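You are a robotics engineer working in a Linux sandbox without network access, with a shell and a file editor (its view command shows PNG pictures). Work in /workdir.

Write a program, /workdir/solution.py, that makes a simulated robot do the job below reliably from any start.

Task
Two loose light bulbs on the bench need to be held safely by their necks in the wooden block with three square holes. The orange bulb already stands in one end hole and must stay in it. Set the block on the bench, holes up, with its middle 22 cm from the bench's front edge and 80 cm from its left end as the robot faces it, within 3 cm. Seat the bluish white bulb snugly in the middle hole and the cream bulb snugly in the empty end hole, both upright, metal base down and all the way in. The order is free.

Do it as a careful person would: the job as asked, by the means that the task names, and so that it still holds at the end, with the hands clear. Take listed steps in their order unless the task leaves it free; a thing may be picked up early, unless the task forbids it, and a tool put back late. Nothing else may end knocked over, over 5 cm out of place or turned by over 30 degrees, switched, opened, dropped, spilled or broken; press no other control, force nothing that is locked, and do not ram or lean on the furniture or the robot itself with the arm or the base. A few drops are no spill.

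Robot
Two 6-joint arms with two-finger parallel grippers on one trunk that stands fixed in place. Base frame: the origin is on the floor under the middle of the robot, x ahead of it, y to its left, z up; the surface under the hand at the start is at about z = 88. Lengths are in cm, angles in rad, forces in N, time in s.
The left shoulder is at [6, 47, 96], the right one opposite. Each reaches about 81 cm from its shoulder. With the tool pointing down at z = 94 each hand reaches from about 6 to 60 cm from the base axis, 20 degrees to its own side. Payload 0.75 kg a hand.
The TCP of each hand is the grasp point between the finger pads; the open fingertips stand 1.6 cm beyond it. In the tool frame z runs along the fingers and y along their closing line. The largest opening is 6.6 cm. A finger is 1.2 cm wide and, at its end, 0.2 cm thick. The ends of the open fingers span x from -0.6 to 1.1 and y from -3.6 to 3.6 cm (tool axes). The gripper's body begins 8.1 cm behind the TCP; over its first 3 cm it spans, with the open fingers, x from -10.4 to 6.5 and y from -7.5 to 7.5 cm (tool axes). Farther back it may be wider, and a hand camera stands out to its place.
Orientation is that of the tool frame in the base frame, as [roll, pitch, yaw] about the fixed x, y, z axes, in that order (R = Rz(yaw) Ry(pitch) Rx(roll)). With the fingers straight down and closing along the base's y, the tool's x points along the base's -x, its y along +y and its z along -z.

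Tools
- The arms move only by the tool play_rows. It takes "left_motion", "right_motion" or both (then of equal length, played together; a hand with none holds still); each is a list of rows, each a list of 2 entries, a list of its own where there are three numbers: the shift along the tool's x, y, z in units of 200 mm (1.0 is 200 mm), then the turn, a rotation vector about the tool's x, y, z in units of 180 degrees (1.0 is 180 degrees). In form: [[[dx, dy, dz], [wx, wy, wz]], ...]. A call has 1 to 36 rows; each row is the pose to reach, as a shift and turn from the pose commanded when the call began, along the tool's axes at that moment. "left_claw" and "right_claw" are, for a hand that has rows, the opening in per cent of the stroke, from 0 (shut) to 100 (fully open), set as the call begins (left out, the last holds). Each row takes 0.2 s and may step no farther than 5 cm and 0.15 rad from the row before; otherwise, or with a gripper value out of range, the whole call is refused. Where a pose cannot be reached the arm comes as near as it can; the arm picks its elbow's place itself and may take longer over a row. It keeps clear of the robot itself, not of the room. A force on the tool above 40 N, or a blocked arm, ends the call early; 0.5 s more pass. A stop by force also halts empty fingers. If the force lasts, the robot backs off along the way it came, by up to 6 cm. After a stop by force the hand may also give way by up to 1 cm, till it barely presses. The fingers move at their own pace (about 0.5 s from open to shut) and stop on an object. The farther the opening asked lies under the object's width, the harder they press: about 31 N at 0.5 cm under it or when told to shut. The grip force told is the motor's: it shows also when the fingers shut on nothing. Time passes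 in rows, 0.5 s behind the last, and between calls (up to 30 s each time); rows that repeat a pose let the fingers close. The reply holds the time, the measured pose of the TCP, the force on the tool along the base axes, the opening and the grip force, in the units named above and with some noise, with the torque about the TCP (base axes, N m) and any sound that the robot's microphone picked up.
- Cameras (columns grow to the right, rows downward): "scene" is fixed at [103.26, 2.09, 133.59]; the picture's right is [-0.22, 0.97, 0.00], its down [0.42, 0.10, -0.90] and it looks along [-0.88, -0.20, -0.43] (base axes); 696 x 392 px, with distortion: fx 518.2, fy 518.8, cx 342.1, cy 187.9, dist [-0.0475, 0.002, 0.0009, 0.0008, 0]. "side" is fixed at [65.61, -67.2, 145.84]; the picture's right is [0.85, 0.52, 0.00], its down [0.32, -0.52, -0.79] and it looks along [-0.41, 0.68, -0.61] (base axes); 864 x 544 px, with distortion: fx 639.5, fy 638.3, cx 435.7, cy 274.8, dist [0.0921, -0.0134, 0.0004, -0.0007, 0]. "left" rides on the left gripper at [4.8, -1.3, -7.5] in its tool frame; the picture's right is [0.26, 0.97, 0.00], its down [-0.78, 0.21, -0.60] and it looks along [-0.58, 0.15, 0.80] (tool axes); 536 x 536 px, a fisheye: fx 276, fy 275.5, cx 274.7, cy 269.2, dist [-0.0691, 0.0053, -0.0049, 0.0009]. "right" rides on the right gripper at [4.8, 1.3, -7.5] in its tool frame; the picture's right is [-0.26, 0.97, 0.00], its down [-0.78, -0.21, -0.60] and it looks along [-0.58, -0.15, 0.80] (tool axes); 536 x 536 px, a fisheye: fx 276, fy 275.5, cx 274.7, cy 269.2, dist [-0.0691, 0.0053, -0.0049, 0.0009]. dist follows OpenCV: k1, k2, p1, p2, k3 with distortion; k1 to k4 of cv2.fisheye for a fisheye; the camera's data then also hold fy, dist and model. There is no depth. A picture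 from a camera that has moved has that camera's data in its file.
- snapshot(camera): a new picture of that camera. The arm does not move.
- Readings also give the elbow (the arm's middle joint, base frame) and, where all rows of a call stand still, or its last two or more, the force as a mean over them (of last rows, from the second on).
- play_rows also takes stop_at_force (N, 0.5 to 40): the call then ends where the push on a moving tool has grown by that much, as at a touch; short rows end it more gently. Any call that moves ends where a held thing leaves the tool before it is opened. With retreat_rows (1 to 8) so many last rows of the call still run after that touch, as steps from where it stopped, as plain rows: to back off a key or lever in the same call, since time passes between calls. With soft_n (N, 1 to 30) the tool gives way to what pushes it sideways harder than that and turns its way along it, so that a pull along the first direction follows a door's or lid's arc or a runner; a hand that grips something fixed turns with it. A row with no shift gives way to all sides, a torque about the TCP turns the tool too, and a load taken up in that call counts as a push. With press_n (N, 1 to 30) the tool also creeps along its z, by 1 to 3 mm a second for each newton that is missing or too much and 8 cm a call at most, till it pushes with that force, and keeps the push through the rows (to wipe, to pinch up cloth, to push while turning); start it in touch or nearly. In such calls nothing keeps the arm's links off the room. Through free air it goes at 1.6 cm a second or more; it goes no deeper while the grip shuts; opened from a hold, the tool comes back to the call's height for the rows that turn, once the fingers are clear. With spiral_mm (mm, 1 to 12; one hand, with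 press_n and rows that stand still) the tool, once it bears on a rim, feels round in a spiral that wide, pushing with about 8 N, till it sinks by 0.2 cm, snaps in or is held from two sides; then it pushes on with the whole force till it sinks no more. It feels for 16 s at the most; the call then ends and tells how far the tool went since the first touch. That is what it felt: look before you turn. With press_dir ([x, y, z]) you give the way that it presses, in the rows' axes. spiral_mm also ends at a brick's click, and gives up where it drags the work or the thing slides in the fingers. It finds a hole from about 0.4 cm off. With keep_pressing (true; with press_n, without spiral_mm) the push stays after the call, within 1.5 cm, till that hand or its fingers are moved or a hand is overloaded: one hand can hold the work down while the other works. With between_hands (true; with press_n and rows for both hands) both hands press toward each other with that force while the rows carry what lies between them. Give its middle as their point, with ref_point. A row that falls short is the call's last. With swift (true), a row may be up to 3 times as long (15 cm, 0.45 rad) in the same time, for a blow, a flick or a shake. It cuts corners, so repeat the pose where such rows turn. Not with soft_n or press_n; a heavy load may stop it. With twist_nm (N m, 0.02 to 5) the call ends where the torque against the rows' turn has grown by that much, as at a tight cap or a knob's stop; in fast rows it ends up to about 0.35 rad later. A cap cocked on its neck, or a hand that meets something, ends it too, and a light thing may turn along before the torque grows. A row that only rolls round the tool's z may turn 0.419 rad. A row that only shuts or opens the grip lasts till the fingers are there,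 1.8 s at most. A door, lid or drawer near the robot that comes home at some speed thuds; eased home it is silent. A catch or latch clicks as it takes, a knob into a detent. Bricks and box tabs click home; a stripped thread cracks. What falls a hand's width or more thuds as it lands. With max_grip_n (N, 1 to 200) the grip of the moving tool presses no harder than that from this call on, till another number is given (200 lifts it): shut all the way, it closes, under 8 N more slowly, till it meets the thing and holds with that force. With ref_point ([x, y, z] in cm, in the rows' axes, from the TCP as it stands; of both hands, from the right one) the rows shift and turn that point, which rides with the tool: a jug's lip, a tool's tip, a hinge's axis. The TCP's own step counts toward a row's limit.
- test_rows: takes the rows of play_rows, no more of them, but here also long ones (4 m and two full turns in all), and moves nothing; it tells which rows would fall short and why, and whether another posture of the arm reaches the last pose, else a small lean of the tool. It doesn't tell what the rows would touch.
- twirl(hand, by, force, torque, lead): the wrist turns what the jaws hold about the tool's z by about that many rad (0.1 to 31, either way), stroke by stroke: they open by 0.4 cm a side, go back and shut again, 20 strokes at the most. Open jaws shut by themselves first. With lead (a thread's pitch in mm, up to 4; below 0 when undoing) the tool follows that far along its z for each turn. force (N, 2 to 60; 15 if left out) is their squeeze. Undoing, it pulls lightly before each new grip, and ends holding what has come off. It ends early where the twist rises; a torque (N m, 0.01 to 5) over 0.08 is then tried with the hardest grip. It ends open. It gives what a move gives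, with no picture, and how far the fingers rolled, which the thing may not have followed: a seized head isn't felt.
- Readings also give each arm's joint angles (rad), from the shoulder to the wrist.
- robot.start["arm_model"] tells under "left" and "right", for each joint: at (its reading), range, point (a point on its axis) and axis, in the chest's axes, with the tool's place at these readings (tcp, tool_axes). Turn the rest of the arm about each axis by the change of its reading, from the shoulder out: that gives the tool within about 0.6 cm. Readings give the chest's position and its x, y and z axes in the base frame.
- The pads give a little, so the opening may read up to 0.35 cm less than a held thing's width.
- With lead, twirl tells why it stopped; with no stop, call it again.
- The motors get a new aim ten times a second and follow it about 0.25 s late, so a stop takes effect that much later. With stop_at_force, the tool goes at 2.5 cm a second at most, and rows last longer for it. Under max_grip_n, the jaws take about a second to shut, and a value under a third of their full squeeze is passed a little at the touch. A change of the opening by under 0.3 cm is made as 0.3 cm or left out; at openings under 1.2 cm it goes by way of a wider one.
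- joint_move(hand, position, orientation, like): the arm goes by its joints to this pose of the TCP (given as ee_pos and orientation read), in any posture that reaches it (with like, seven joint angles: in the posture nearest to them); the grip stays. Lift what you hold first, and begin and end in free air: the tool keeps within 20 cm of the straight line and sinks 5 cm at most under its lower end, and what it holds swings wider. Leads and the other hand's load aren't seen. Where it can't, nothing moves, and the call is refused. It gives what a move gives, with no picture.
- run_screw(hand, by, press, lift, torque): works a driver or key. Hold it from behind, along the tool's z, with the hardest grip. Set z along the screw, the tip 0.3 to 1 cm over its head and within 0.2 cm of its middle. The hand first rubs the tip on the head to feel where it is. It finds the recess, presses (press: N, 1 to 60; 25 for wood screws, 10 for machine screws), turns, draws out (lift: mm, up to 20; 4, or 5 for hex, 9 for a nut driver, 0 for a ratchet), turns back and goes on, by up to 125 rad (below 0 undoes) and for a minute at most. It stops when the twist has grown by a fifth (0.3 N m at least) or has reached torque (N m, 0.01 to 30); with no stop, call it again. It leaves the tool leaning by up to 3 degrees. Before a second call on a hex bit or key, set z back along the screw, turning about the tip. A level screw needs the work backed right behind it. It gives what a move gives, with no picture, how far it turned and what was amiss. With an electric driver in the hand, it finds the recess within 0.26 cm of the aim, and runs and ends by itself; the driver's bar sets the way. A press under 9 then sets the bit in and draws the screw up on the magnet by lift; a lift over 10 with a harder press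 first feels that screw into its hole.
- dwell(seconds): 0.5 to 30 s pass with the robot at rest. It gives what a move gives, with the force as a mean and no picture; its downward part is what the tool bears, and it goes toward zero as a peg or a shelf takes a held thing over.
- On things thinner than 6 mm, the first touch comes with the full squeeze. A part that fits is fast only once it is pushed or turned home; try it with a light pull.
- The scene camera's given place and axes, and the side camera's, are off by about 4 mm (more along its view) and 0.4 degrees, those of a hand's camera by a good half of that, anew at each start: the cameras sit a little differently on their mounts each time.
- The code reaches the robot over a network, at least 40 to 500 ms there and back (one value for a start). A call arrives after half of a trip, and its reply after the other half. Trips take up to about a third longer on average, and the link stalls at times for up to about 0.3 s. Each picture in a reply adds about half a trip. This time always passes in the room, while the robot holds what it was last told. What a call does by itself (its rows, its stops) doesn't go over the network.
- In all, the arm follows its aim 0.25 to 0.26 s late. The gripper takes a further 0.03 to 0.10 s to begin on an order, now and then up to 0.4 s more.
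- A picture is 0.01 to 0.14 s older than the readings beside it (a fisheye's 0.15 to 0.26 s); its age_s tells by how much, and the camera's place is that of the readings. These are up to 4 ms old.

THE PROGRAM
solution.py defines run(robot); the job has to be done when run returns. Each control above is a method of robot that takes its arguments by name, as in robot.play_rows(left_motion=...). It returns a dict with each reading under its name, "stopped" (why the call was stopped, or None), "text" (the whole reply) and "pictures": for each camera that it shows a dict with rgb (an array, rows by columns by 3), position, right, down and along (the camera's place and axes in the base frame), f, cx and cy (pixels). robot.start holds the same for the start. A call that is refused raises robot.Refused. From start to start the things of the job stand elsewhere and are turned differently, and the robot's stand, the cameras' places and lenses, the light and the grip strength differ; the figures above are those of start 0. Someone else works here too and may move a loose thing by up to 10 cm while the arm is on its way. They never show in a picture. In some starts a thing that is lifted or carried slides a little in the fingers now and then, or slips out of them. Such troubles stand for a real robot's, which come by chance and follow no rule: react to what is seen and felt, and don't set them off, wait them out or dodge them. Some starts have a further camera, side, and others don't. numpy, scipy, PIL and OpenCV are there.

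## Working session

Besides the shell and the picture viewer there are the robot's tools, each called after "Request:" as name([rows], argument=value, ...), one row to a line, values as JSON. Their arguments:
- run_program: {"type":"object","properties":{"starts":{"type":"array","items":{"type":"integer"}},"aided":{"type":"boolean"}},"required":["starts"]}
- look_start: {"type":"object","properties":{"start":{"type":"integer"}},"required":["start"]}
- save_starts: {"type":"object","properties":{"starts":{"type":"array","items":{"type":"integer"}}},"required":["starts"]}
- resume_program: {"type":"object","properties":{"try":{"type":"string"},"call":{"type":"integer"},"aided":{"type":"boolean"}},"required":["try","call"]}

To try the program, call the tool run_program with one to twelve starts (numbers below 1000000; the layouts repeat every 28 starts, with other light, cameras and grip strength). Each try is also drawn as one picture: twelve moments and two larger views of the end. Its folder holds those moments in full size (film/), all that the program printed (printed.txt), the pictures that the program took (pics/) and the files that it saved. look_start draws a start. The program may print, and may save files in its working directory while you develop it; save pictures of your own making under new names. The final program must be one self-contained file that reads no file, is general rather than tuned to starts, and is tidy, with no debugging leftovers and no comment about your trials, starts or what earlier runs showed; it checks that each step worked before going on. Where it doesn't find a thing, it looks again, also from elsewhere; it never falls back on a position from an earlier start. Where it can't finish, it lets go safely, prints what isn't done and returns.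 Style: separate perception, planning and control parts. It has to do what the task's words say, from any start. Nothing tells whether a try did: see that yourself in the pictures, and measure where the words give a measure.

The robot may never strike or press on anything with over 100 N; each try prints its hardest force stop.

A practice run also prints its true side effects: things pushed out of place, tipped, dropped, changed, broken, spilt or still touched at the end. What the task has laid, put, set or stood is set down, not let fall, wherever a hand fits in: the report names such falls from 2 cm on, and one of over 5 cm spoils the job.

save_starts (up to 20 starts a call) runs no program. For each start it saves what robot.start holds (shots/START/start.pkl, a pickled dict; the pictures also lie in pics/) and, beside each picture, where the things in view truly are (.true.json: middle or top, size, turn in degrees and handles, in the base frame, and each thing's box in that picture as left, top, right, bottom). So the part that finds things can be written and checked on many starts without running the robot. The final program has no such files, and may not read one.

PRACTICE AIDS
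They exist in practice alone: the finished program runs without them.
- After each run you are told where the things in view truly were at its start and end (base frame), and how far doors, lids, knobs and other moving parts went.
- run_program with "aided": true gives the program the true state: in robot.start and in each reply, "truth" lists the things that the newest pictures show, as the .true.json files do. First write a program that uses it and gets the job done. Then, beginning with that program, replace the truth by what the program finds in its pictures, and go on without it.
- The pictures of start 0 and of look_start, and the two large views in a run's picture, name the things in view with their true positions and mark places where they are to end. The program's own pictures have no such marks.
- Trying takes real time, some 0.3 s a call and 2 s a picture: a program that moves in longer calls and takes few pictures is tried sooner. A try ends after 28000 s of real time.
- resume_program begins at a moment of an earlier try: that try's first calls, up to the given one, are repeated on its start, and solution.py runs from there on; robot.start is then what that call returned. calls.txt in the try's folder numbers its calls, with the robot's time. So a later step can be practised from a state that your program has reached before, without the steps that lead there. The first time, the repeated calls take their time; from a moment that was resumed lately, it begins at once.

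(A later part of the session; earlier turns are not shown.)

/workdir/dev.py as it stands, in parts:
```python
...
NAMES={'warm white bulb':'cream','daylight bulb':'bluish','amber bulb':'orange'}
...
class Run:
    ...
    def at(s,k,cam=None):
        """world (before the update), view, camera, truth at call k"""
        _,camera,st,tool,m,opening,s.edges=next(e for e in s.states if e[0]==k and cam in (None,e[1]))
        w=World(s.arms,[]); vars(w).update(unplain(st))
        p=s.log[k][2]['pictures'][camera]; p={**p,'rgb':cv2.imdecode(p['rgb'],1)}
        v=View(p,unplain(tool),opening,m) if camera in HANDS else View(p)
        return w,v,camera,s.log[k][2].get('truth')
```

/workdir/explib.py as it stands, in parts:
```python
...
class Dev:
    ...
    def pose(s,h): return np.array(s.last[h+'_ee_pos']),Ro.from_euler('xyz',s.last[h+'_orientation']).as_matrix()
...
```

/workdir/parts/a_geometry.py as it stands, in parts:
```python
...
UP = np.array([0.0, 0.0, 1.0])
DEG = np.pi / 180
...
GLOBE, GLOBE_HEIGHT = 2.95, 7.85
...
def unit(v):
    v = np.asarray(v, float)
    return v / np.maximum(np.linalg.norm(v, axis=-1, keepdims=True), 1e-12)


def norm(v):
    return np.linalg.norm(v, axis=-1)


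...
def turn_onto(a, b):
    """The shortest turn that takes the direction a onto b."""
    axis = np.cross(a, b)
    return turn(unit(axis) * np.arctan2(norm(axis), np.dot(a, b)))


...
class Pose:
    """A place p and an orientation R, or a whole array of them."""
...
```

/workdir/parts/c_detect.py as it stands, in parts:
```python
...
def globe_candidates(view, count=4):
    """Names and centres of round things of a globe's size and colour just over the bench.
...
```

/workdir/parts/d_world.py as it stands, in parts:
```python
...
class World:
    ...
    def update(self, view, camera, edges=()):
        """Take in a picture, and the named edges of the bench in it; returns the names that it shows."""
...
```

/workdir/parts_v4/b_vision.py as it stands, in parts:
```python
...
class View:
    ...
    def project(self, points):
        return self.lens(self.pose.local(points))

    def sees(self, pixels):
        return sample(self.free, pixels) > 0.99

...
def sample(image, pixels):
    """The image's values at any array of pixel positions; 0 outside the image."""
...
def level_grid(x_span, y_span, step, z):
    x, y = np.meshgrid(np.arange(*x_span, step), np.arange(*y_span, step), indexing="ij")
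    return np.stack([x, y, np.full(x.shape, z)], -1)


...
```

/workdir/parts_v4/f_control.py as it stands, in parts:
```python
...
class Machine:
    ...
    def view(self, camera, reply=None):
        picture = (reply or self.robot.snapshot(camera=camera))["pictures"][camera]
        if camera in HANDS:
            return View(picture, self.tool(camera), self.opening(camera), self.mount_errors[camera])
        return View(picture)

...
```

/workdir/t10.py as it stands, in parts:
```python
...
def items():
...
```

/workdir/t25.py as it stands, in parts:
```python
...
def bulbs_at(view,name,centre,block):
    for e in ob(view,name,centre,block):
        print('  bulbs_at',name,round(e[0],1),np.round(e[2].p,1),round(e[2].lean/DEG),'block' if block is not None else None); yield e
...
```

View /workdir/tmp/a.png

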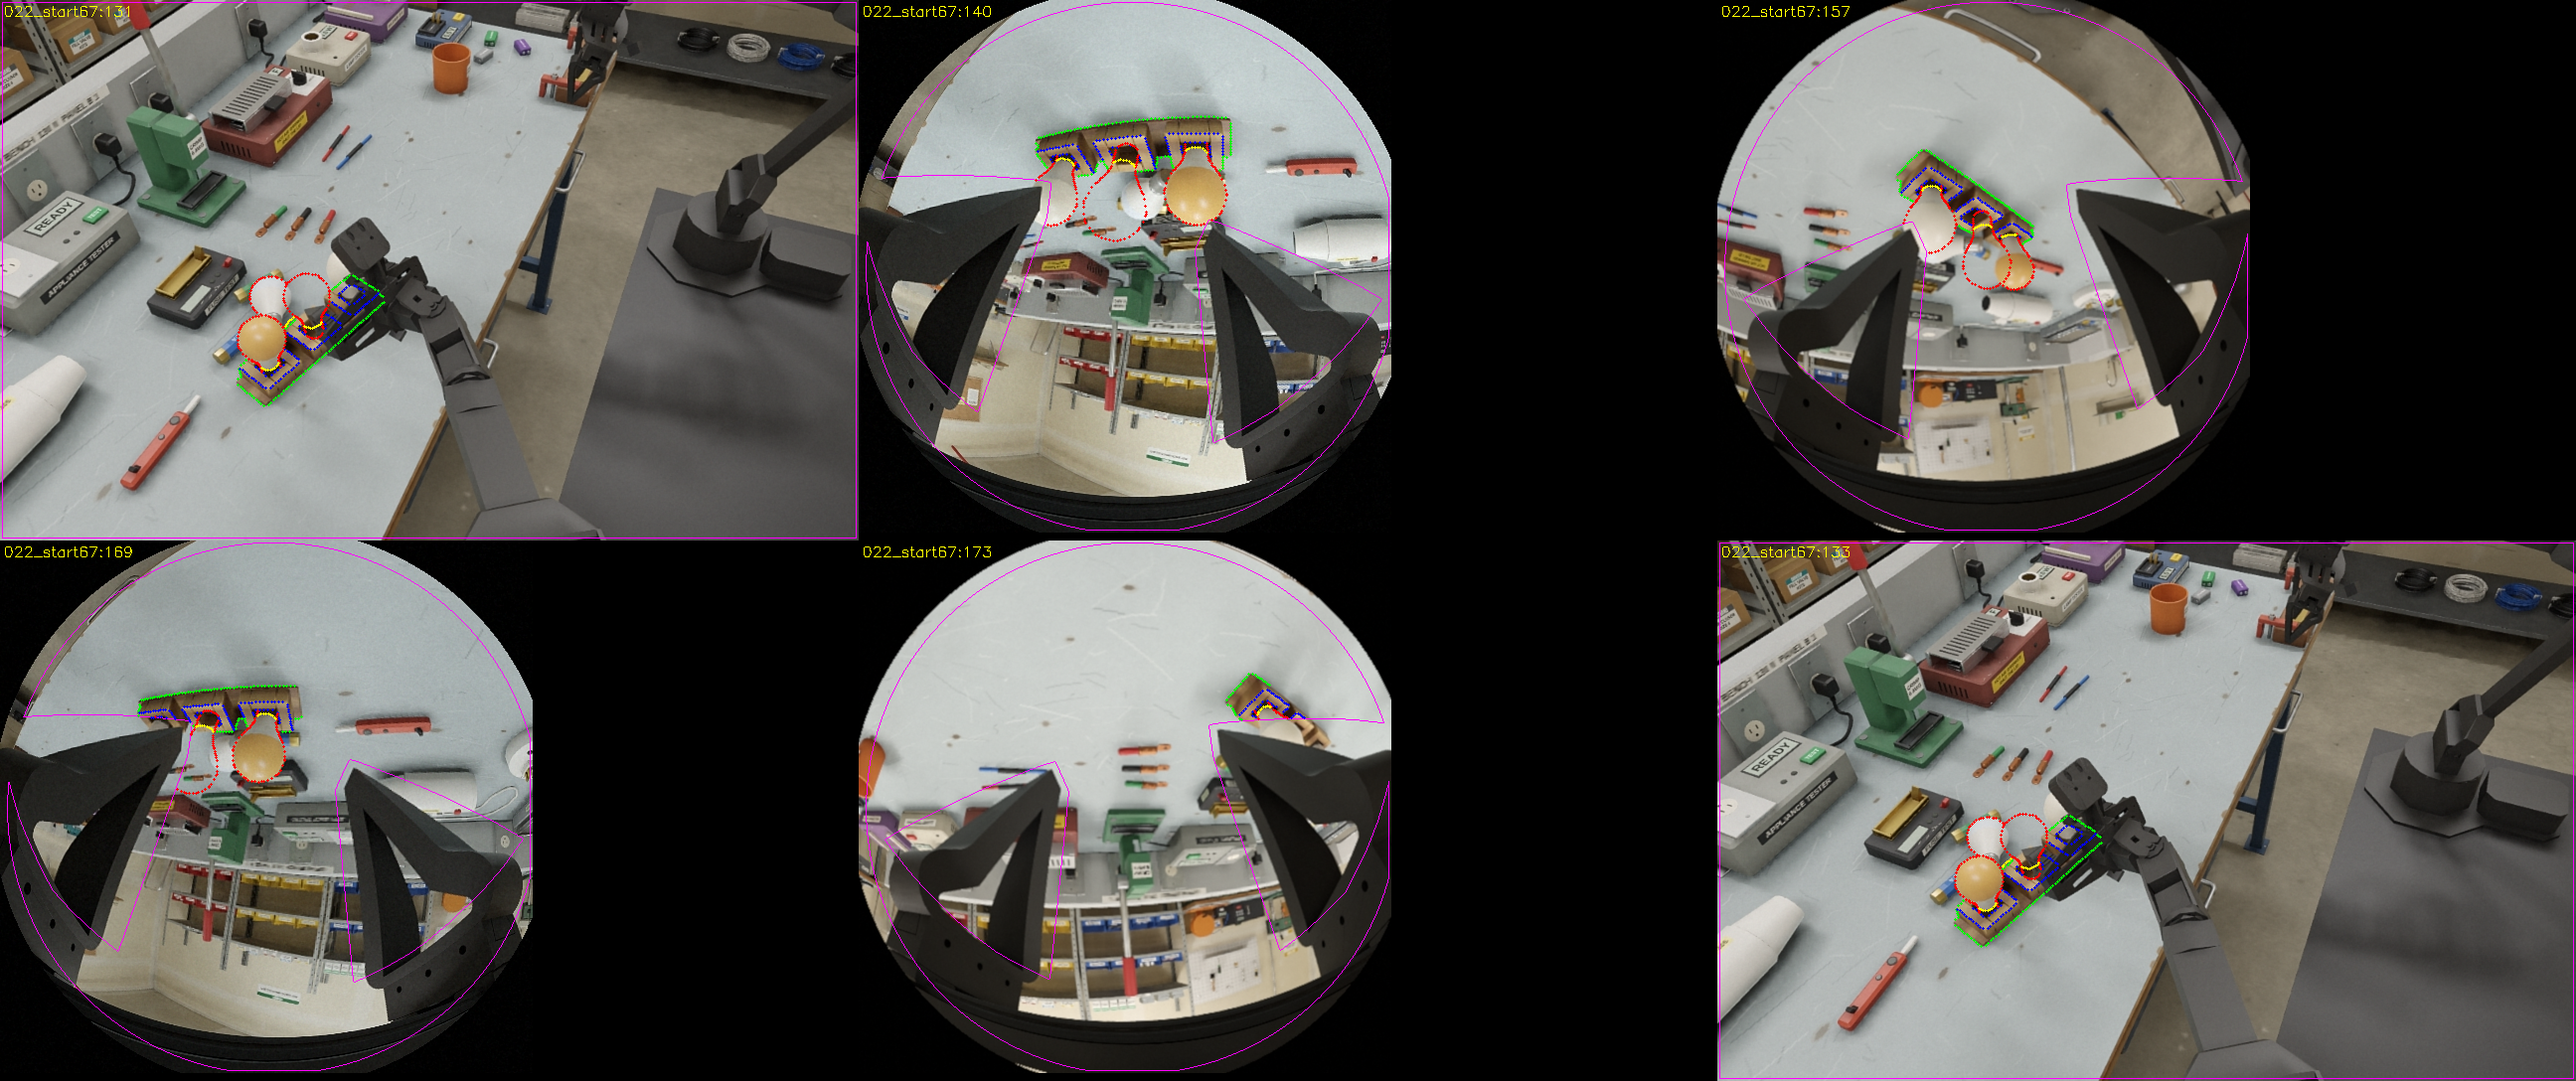

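```bash
cd /workdir && export OMP_NUM_THREADS=1; cat > t26.py <<'EOF'
from dev import *
R=Run(sys.argv[1])
def tint(view,bulb):
    disc = level_grid((-0.78, 0.79), (-0.78, 0.79), 0.13, 0).reshape(-1, 3)
    disc = disc[norm(disc) < 0.78]
    skin = (disc + np.outer(np.sqrt(1 - norm(disc) ** 2), UP)) @ turn_onto(UP, unit(view.pose.p - bulb.p)).T
    pixels = view.project(bulb.p + GLOBE * skin)
    shown = view.sees(pixels) & (skin @ bulb.z > -0.4)
    if shown.sum() < 20: return None
    skin, colours = skin[shown], sample(view.image, pixels[shown])
    shading = np.hstack([skin, skin ** 2, skin * np.roll(skin, 1, 1)])
    roughness = np.abs(colours[:, 0] - shading @ np.linalg.lstsq(shading, colours[:, 0], rcond=None)[0])
    b, *t = np.median(colours, 0) + 1e-6
    return np.round([b,t[0]/b,t[1]/b,np.percentile(roughness,85)/b],3)
for k in map(int,sys.argv[2:]):
    w,v,c,T=R.at(k); w.update(v,c)
    tr={NAMES[x['name']]:x for x in T or [] if x['name'] in NAMES}
    print(k,c,{n:(x['centre'],x.get('tilt'),x.get('yaw')) for n,x in tr.items() if n=='bluish'})
    g=globe_candidates(v)
    for n,p in g: print('   cand',n,np.round(p,1),tint(v,Pose(p)),[(round(m,1),np.round(b.p,1).tolist(),round(b.lean/DEG)) for m,_,b in bulbs_at(v,n,p,w.things['block'])])
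    print('   at bulb',tint(v,Pose([65.0,-2.9,91.0])),tint(v,Pose([64.5,-2.5,91.0])))
EOF
python3 t26.py 022_start67 130 131 137 140 143 152 157; sed -n 1,200p parts/a_geometry.py | grep -n -i -E "^[A-Z_, ]+ =|^def " 
```

```text
130 scene {'bluish': ([63.9, -0.7, 91.2], 98, -128.0)}
   cand orange [59.5 10.8 95.2] [0.844 0.691 0.063 0.037] [(np.float64(10.5), [59.4, 9.3, 95.6], 15)]
   cand cream [55.9 -1.3 92.7] [ 1.105  0.116 -0.003  0.013] [(np.float64(24.5), [55.0, -7.3, 96.0], 2), (np.float64(26.5), [55.1, -6.7, 95.8], 12)]
   cand orange [62.3 25.6 87.9] [0.871 0.665 0.061 0.035] [(np.float64(10.5), [59.4, 9.4, 95.6], 18)]
   cand bluish [69.4  9.5 83.7] [ 1.133e+00 -1.000e-03 -1.800e-02  1.200e-02] []
   cand cream [75.6 16.9 99.9] [ 1.155  0.069 -0.011  0.08 ] []
   cand bluish [65.1 -2.9 91.6] [ 1.112e+00 -1.000e-03 -1.600e-02  1.600e-02] []
   cand cream [ 54.1 -12.3  99. ] [1.063e+00 1.210e-01 1.000e-03 2.100e-02] [(np.float64(24.5), [55.0, -7.4, 96.1], 2)]
   cand cream [59.4 16.4 82.6] [ 1.156  0.104 -0.006  0.015] []
   cand orange [ 57.7  -1.8 101.6] [0.859 0.66  0.057 0.057] [(np.float64(8.0), [59.4, 9.4, 95.6], 19)]
   cand bluish [ 61.7 -12.9  99.3] [ 1.112  0.002 -0.015  0.077] []
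   cand orange [64.8 37.2 83. ] [0.948 0.561 0.053 0.042] []
   cand bluish [ 63.5 -10.6  95.5] [ 1.023 -0.01  -0.013  0.035] []
   at bulb [ 1.066 -0.003 -0.015  0.023] [ 1.055e+00 -1.000e-03 -1.400e-02  2.100e-02]
131 side {'bluish': ([63.9, -0.7, 91.2], 98, -128.0)}
   cand orange [62.   5.  91.9] [0.871 0.655 0.067 0.039] [(np.float64(16.5), [59.4, 7.4, 95.8], 3)]
   cand cream [67.6 -4.8 87.6] [ 1.168  0.064 -0.013  0.018] [(np.float64(16.0), [65.4, -2.6, 90.9], 75)]
   cand orange [70.  -2.7 79.6] [0.937 0.571 0.059 0.04 ] []
   cand cream [ 34.5 -29.6  79.3] [0.609 0.238 0.022 0.061] []
   cand cream [60.1  2.2 99.5] [ 1.151  0.061 -0.013  0.074] [(np.float64(19.5), [65.5, -2.6, 90.8], 73)]
   cand orange [ 55.5  11.3 102.6] [0.859 0.655 0.065 0.036] [(np.float64(16.5), [59.4, 7.4, 95.8], 3)]
   cand cream [ 32.1 -18.4  92.1] [0.602 0.241 0.02  0.085] []
   at bulb [ 1.157  0.063 -0.013  0.02 ] [ 1.139  0.066 -0.012  0.023]
137 side {'bluish': ([63.9, -0.7, 91.2], 98, -128.0)}
   cand orange [61.9  5.  91.9] [0.865 0.659 0.067 0.043] [(np.float64(16.5), [59.3, 7.4, 95.8], 3)]
   cand cream [ 56.4 -10.1  93.9] [ 1.105  0.119 -0.004  0.013] [(np.float64(19.5), [55.1, -8.0, 95.9], 2), (np.float64(12.0), [57.9, -12.2, 91.0], 78)]
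   cand cream [67.5 -4.8 87.6] [ 1.167  0.064 -0.013  0.019] [(np.float64(16.0), [65.4, -2.6, 90.8], 75)]
   cand cream [ 63.6 -20.3  82. ] [ 1.156  0.103 -0.007  0.014] []
   cand orange [70.  -2.7 79.6] [0.93  0.573 0.059 0.042] []
   cand cream [ 33.4 -25.5  83.6] [0.6   0.238 0.024 0.074] []
   cand orange [ 55.5  11.3 102.6] [0.852 0.657 0.066 0.034] [(np.float64(16.5), [59.3, 7.4, 95.9], 2)]
   at bulb [ 1.158  0.064 -0.012  0.019] [ 1.141  0.066 -0.012  0.021]
140 left {'bluish': ([63.9, -0.7, 91.2], 98, -128.0)}
   cand orange [60.   7.3 95.7] [0.813 0.696 0.064 0.043] [(np.float64(16.0), [59.2, 7.7, 96.3], 2)]
   cand cream [69.6 -5.4 88. ] [ 1.17   0.067 -0.012  0.017] []
   cand cream [ 58.6 -11.9  93.5] [1.012 0.145 0.002 0.02 ] [(np.float64(8.0), [58.2, -11.4, 94.0], 1)]
   cand orange [65.5  5.2 93. ] [0.917 0.594 0.06  0.047] []
   cand orange [57.1  8.4 98.6] [0.844 0.658 0.058 0.078] []
   cand orange [70.  3. 90.] [0.945 0.564 0.056 0.046] []
   cand cream [60.8  0.2 93.8] [ 1.03   0.073 -0.009  0.067] [(np.float64(6.5), [61.4, -0.0, 93.4], 0)]
   cand cream [ 63.5 -17.7  88.5] [0.972 0.153 0.004 0.016] []
   at bulb [ 1.116  0.07  -0.011  0.025] [ 1.085  0.071 -0.01   0.041]
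143 left {'bluish': ([63.9, -0.7, 91.2], 98, -128.0)}
   cand orange [61.7  6.4 95.2] [0.804 0.697 0.061 0.044] [(np.float64(18.0), [59.1, 7.7, 96.3], 2), (np.float64(26.5), [60.1, 7.1, 95.8], 26)]
   cand cream [56.7 -9.9 95.7] [1.023 0.133 0.    0.018] [(np.float64(11.5), [55.1, -7.9, 96.2], 1), (np.float64(13.5), [55.5, -8.4, 96.0], 24)]
   cand orange [56.5  9.  98.1] [0.787 0.702 0.06  0.051] [(np.float64(19.5), [58.3, 8.1, 96.7], 1)]
   cand cream [62.  -0.8 92.7] [ 1.019  0.079 -0.01   0.077] []
   cand cream [52.1 -4.8 98.2] [0.987 0.138 0.001 0.025] [(np.float64(15.0), [53.9, -6.5, 97.0], 0)]
   cand cream [26.2  6.2 98.5] [0.633 0.232 0.021 0.031] []
   at bulb [ 1.075  0.074 -0.01   0.046] [ 1.018  0.081 -0.01   0.066]
152 left {'bluish': ([63.9, -0.7, 91.2], 98, -128.0)}
   cand orange [60.6  7.6 96. ] [0.787 0.708 0.061 0.052] [(np.float64(14.5), [59.2, 7.7, 96.3], 2), (np.float64(15.0), [59.9, 7.6, 96.0], 14)]
   cand cream [67.5 18.5 96.5] [ 0.936  0.072 -0.     0.074] []
   cand orange [66.3  7.6 93.1] [0.78  0.721 0.064 0.051] [(np.float64(8.5), [59.9, 7.6, 96.0], 3)]
   cand cream [ 65.2 -15.4  91.8] [ 1.089e+00  1.190e-01 -1.000e-03  1.700e-02] []
   cand cream [ 58.1 -10.1  94.8] [1.011 0.135 0.002 0.018] [(np.float64(6.0), [57.3, -9.8, 95.1], 1), (np.float64(7.0), [56.1, -8.6, 95.8], 35)]
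   cand cream [ 27.5 -11.3  99.1] [0.697 0.23  0.017 0.033] []
   cand orange [73.4  7.2 90.9] [0.88  0.624 0.063 0.047] []
   cand orange [67.7  6.3 92. ] [0.764 0.744 0.065 0.04 ] []
   at bulb [ 0.967  0.089 -0.007  0.033] [ 0.952  0.093 -0.006  0.051]
157 right {'bluish': ([63.9, -0.7, 91.2], 98, -128.0)}
   cand orange [60.5  9.2 95.7] [0.825 0.686 0.058 0.041] [(np.float64(11.5), [59.8, 8.4, 95.9], 20)]
   cand orange [56.6  5.2 99. ] [0.832 0.672 0.057 0.079] []
   cand cream [63.9 -3.6 92.2] [ 1.172  0.098 -0.009  0.016] []
   cand cream [59.3 -6.1 95.4] [ 1.167  0.101 -0.007  0.02 ] []
   cand cream [68.6 -1.5 86.9] [ 1.151  0.107 -0.007  0.012] []
   cand cream [55.7 -7.5 96. ] [1.056e+00 1.270e-01 1.000e-03 1.400e-02] []
   cand orange [54.8  4.  99. ] [0.785 0.692 0.049 0.071] []
   at bulb [ 1.165  0.101 -0.008  0.015] [ 1.156  0.103 -0.007  0.012]
22:HANDS = ("left", "right")
23:UP = np.array([0.0, 0.0, 1.0])
24:DEG = np.pi / 180
25:BENCH_Z = 88.0
26:FULL_OPENING = 6.6
27:CAMERA_IN_TOOL = np.array([4.8, 0, -7.5])
30:BLOCK_LENGTH, BLOCK_WIDTH, BLOCK_HEIGHT, PLATE = 24.0, 6.0, 2.8, 0.5
31:COLLAR, HOLE = 5.9, 3.1
32:HOLE_OF = {"cream": -8.0, "bluish": 0.0, "orange": 8.0}
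33:BLOCK_BALLS = np.array([[x + a, b, 1.6, 1.3] for x in HOLE_OF.values()
37:GLOBE, GLOBE_HEIGHT = 2.95, 7.85
38:BASE_RADIUS, BASE_LENGTH, FOOT_RADIUS, FOOT_CHAMFER = 1.25, 2.66, 1.16, 0.12
39:PROFILE = np.array([  # height over the foot, radius
42:BULB_BALLS = np.array([[0, 0, z, radius] for z, radius in (
44:LYING_HEIGHT, LYING_LEAN = 2.85, 78 * DEG
47:def unit(v):
48:    v = np.asarray(v, float)
52:def norm(v):
56:def turn(rotvec):
60:def rotvec(matrix):
64:def turn_onto(a, b):
66:    axis = np.cross(a, b)
70:def level(azimuth):
74:def azimuth_of(v):
78:def wrapped(angle):
86:        shape = np.broadcast_shapes(np.shape(p)[:-1], np.shape(R)[:-2])
138:def differs(pose, other, shift, angle):
143:def lever(arm):
148:def stacked(poses):
152:def joined(arrays):
156:def along_path(waypoints, shift_step, turn_step):
158:    legs = [waypoints[0][None]]
160:        step = b - a
161:        count = int(max(norm(step[:3]) / shift_step, norm(step[3:]) / turn_step)) + 1
166:def on_bench(x, y, yaw=0.0):
170:def standing_bulb(x, y):
174:def lying_bulb(x, y, base_azimuth, lean=LYING_LEAN):
175:    axis = np.cos(lean) * UP - np.sin(lean) * level(base_azimuth)
179:def seated_bulb(block, name):
183:def foot_of(bulb):
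187:def is_seated(things, name):
189:    x, y, z = things["block"].local(foot_of(things[name])) - [HOLE_OF[name], 0, PLATE]
193:def over_block(block, bulb):
195:    x, y, _ = block.local(foot_of(bulb))
199:def nearest_seat(block, point):
```

```bash
cd /workdir && diff parts_v4/c_detect.py parts/c_detect.py; diff parts_v4/d_world.py parts/d_world.py; sed -n 164,235p parts/a_geometry.py; grep -l "l[1-4][0-9]e" runs/02[0-2]*/log.txt
```

```text
109a110,116
> def leaning_guesses(block, centre):
>     """The way of leaning in a hole with the globe here, if there is one."""
>     hole = foot_of(nearest_seat(block, centre)) + (BLOCK_HEIGHT - PLATE) / 2 * UP
>     bulb = Pose(centre, turn_onto(UP, unit(centre - hole)))
>     return [bulb] if 10 * DEG < bulb.lean < 40 * DEG else []
> 
> 
111c118
<     """The standing or lying bulbs that explain a globe, each with its merit."""
---
>     """The standing, leaning or lying bulbs that explain a globe, each with its merit."""
119c126,128
<     if name == "orange":
---
>     if guesses and block is not None:
>         guesses += leaning_guesses(block, guesses[0].p)
>     if name == "orange" and block is None:
16a17,21
> def is_perched(block, bulb):
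>     """Whether an upright bulb stands on top of a collar."""
>     return over_block(block, bulb) and foot_of(bulb)[2] - BENCH_Z > BLOCK_HEIGHT - 1
> 
> 
26,29c31,40
<     for seat in () if block is None else (seated_bulb(block, hole) for hole in HOLE_OF):
<         if norm(seat.p[:2] - (x, y)) < 2.6:
<             return seat, spread(0.25, 0.15, 1.5 * DEG, 1e-3)
<     return standing_bulb(x, y), spread(0.04, 0.04, 0.2 * DEG, 1e-3)
---
>     if block is None or not over_block(block, pose):
>         return standing_bulb(x, y), spread(0.04, 0.04, 0.2 * DEG, 1e-3)
>     if is_perched(block, pose):
>         return standing_bulb(x, y).shifted(BLOCK_HEIGHT * UP), spread(0.1, 0.1, 1.5 * DEG, 1e-3)
>     return nearest_seat(block, pose.p), spread(0.25, 0.15, 1.5 * DEG, 1e-3)
> 
> 
> def could_rest(name, things):
>     """Whether a thing could rest about where it is put."""
>     return norm(at_rest(name, things[name], things.get("block"))[0].p - things[name].p) < 1.3
205c216,217
<             shares = {name: support(view, name, fitted) for name in in_view(fitted) if name in names}
---
>             shares = {name: support(view, name, fitted) if could_rest(name, fitted) else (0, 0)
>                       for name in in_view(fitted) if name in names}
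264,266c276,281
<         bulbs = find_bulbs(view, None if "block" in unclear else things["block"])
<         found = {name: pose if pose.lean > 10 * DEG else Pose(at_height(view, pose.p, GLOBE_HEIGHT + PLATE * (name == "orange")))
<                  for name, pose in bulbs.items() if name in unclear}
---
>         block = None if "block" in unclear else things["block"]
>         bulbs = find_bulbs(view, block)
>         found = {name: pose for name, pose in bulbs.items() if name in unclear}
>         for name, pose in found.items():
>             if pose.lean <= 10 * DEG and not (block is not None and is_perched(block, pose)):
>                 found[name] = Pose(at_height(view, pose.p, GLOBE_HEIGHT + PLATE * (name == "orange")))


def on_bench(x, y, yaw=0.0):
    return Pose([x, y, BENCH_Z], turn(UP * yaw))


def standing_bulb(x, y):
    return Pose([x, y, BENCH_Z + GLOBE_HEIGHT])


def lying_bulb(x, y, base_azimuth, lean=LYING_LEAN):
    axis = np.cos(lean) * UP - np.sin(lean) * level(base_azimuth)
    return Pose([x, y, BENCH_Z + LYING_HEIGHT], turn_onto(UP, axis))


def seated_bulb(block, name):
    return Pose(block.place([HOLE_OF[name], 0, PLATE + GLOBE_HEIGHT]))


def foot_of(bulb):
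    return bulb.p - GLOBE_HEIGHT * bulb.z


def is_seated(things, name):
    """Whether the bulb stands upright on the floor of its hole."""
    x, y, z = things["block"].local(foot_of(things[name])) - [HOLE_OF[name], 0, PLATE]
    return max(abs(x), abs(y)) < 0.9 and abs(z) < 0.8 and things[name].lean < 12 * DEG


def over_block(block, bulb):
    """Whether the bulb's foot is over the block or in it."""
    x, y, _ = block.local(foot_of(bulb))
    return max(abs(x) - BLOCK_LENGTH / 2, abs(y) - BLOCK_WIDTH / 2) < BASE_RADIUS / 2


def nearest_seat(block, point):
    return min((seated_bulb(block, name) for name in HOLE_OF), key=lambda seat: norm(seat.p - point))


def with_block_at(things, block):
    """The things after the block has gone to this pose and taken the bulbs in its holes along."""
    motion = block @ things["block"].inverse()
    return {name: block if name == "block" else motion @ pose if is_seated(things, name) else pose
            for name, pose in things.items()}


def without(things, *names):
    return {name: pose for name, pose in things.items() if name not in names}


def placed_balls(pose, balls):
    """Balls, as rows of x, y, z and radius, taken from the pose's frame to the outer one."""
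    centres = pose.place(balls[:, :3])
    return np.concatenate([centres, np.broadcast_to(balls[:, 3:], centres.shape[:-1] + (1,))], -1)


def bulb_balls(bulb):
    return placed_balls(bulb, BULB_BALLS)


def balls_of(things):
    """Balls that fill all these things."""
    return np.concatenate([np.zeros((0, 4))] + [
        placed_balls(pose, BLOCK_BALLS if name == "block" else BULB_BALLS) for name, pose in things.items()])


def block_boxes():
    """The plate and the bars of the collars, each as its low and high corner."""
    outer, inner = COLLAR / 2, HOLE / 2
    boxes = [[[-BLOCK_LENGTH / 2, -BLOCK_WIDTH / 2, 0], [BLOCK_LENGTH / 2, BLOCK_WIDTH / 2, PLATE]]]
    for x, (a, b) in itertools.product(HOLE_OF.values(), [(-outer, -inner), (inner, outer)]):
        boxes.append([[x + a, -outer, PLATE], [x + b, outer, BLOCK_HEIGHT]])
runs/020_start52/log.txt
runs/020_start56/log.txt
runs/020_start57/log.txt
runs/020_start58/log.txt
runs/021_start53/log.txt
runs/021_start56/log.txt
runs/021_start60/log.txt
runs/021_start61/log.txt
runs/021_start62/log.txt
runs/022_start57/log.txt
runs/022_start63/log.txt
runs/022_start64/log.txt
runs/022_start65/log.txt
runs/022_start66/log.txt
runs/022_start67/log.txt
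```

```bash
cd /workdir && for f in runs/02[0-2]*/log.txt; do grep -H -o -E "^\[ *[0-9]+ +[0-9]+\] +look [a-z]+|(bl|cr|or)\??\[[^]]*\]l?[0-9]*e\[[^]]*\]L[0-9]+|(bl|cr|or)\??\[[^]]*\]l[1-5][0-9]e\[[^]]*\](L[0-9]+)?" $f | awk -F: '{ if ($2 ~ /look/) {c=$2} else if ($2 ~ /L[1-5][0-9]$/ || $2 ~ /l[1-5][0-9]e/) print $1, c, $2}' ; done | sed 's/runs\///; s/\/log.txt//' | awk '{k=$1; n[k]++; if (n[k]<=7) print}' | cut -c1-120
```

```text
020_start52 [ 50   159]   look right bl[46.3 3.0 93.1]l56e[0.4 -0.0 -0.2]L55
020_start52 [ 53   170]   look right bl[50.5 -5.3 94.5]l28e[0.4 -0.1 -0.0]L28
020_start52 [125   331]   look right cr[57.3 -41.2 93.7]l48e[0.1 -0.2 0.0]L47
020_start52 [129   343]   look right cr[58.5 -30.0 95.7]l21e[0.2 -0.1 0.0]L20
020_start56 [ 38    70]   look right bl[39.7 -0.3 94.6]l23e[-0.1 -0.1 0.1]L23
020_start56 [ 41    77]   look right bl[41.2 -8.6 95.5]l14e[-0.2 -0.1 0.0]L14
020_start57 [118   211]   look right cr[41.1 -21.0 93.3]l53e[-0.1 -0.1 -0.0]L53
020_start57 [121   215]   look right cr[38.8 -12.6 94.3]l20e[0.0 -0.1 0.0]L20
020_start58 [ 73   144]   look right bl[48.8 -14.5 94.1]l59e[-0.2 -0.0 0.1]L58
020_start58 [ 76   149]   look right bl[52.0 -14.8 95.8]l28e[-0.2 -0.0 0.1]L27
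021_start53 [151   333]   look right bl[51.5 -20.8 93.2]l57e[-0.2 -0.2 0.1]L56
021_start53 [154   340]   look right bl[42.9 -24.8 94.6]l27e[-0.3 -0.2 0.2]L26
021_start56 [112   204]   look right cr[40.6 -41.0 92.6]l45e[-0.4 -0.2 -0.1]L44
021_start56 [117   211]   look right cr[44.3 -36.1 94.7]l31e[-0.4 -0.1 -0.1]L31
021_start56 [120   215]   look right cr[48.4 -30.6 95.9]l15e[-0.5 -0.2 -0.1]L14
021_start57 [117   197]   look right cr[47.9 -1.2 93.3]e[1.3 0.9 -0.6]L24
021_start57 [118   197]   look scene cr[45.2 -2.9 93.8]e[-1.4 -0.8 -0.1]L24
021_start57 [129   240]   look side cr[47.2 -1.4 93.3]e[0.6 0.7 -0.6]L24
021_start57 [133   259]   look right cr[47.5 -1.4 93.3]e[0.9 0.7 -0.6]L24
021_start57 [138   262]   look scene cr[45.1 -3.0 93.8]e[-1.5 -0.9 -0.1]L24
021_start57 [141   274]   look side cr[47.2 -1.4 93.3]e[0.6 0.7 -0.6]L24
021_start57 [144   286]   look right cr[47.5 -1.4 93.3]e[0.9 0.7 -0.6]L24
021_start60 [101   237]   look left bl[37.7 22.5 93.9]l37e[-0.1 -0.0 0.0]L37
021_start61 [196   349]   look right cr[35.8 -15.0 93.8]l40e[0.0 0.1 0.1]L39
021_start62 [ 69   196]   look left bl[42.1 0.9 93.8]l31e[-0.1 -0.1 -0.0]L31
021_start62 [186   395]   look right cr[57.5 -36.3 96.5]l47e[-0.1 -0.1 -0.1]L47
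021_start62 [189   400]   look right cr[56.6 -34.9 97.3]l24e[-0.1 -0.1 -0.1]L23
022_start57 [  7    18]   look left or[45.7 0.3 93.4]l34e[-0.1 -0.5 -0.4]
022_start57 [ 23    67]   look right or[45.2 1.4 93.8]l30e[-0.6 0.6 0.0]
022_start57 [ 24    67]   look scene or[45.2 0.3 93.4]l19e[-0.6 -0.5 -0.4]
022_start57 [121   213]   look right cr[45.8 -1.1 94.5]l26e[0.1 -0.0 -0.0]L24
022_start57 [122   213]   look scene cr[45.7 -1.2 94.5]l23e[0.0 -0.1 0.0]L24
022_start57 [122   213]   look scene bl[46.1 5.2 93.0]l13e[-1.3 -1.0 -0.9]L17
022_start57 [123   213]   look side cr[45.7 -1.2 94.5]l25e[0.0 -0.1 0.0]L24
022_start63 [194   404]   look right bl[35.4 -18.1 97.1]l31e[-0.2 -0.1 0.1]L30
022_start64 [ 86   140]   look right cr[52.2 -21.4 94.1]l29e[0.1 0.1 -0.0]L29
022_start64 [ 87   140]   look scene cr[52.2 -21.4 94.1]l30e[0.1 0.1 -0.0]L29
022_start64 [ 88   140]   look side cr[52.1 -21.3 94.1]l30e[0.0 0.2 -0.0]L29
022_start64 [ 91   151]   look right cr[52.2 -21.4 94.0]l31e[0.1 0.1 -0.1]L29
022_start64 [111   179]   look scene cr[41.1 -21.2 93.7]l29e[-0.1 0.5 -0.3]L28
022_start64 [115   191]   look right cr[41.3 -21.6 94.0]l30e[0.1 0.1 -0.0]L28
022_start64 [118   195]   look right cr[41.3 -21.6 94.0]l29e[0.1 0.1 0.0]L28
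022_start65 [ 10    25]   look left or[41.5 -6.5 93.8]l16e[-0.3 0.4 -0.0]
022_start65 [148   226]   look right cr[33.7 -22.3 95.3]l16e[-0.4 -0.0 -0.0]L17
022_start65 [153   236]   look right cr[40.3 -17.0 97.9]l9e[-0.4 0.0 0.1]L10
022_start65 [186   328]   look right or[47.1 3.3 93.2]l14e[-0.1 0.4 -0.6]
022_start65 [299   560]   look right cr[45.1 -13.7 92.6]l59e[-0.3 -0.0 -0.0]L59
022_start65 [340   615]   look right cr[30.7 -12.7 92.9]l59e[-0.4 0.0 0.0]L58
022_start65 [343   622]   look right cr[29.4 -7.7 94.5]l27e[-0.3 -0.0 -0.0]L26
022_start66 [ 47   115]   look right cr[38.0 -19.7 94.6]l37e[0.2 0.1 -0.1]L36
022_start66 [ 50   120]   look right cr[47.1 -23.0 96.3]l16e[0.1 0.1 0.2]L16
022_start67 [118   248]   look left bl[51.2 19.3 93.3]l55e[-0.0 0.2 0.0]L55
022_start67 [121   254]   look left bl[49.6 10.2 94.6]l21e[-0.0 0.3 0.1]L21
022_start67 [157   357]   look right or[59.0 7.8 93.6]l20e[-0.0 0.3 -0.2]
022_start67 [199   477]   look right or[59.0 7.7 93.6]l19e[0.0 0.2 -0.2]
022_start67 [327   828]   look right or[59.0 7.5 93.7]l20e[-0.0 0.0 -0.1]
022_start67 [339   856]   look left or[58.8 7.7 93.7]l11e[-0.2 0.2 -0.1]
```

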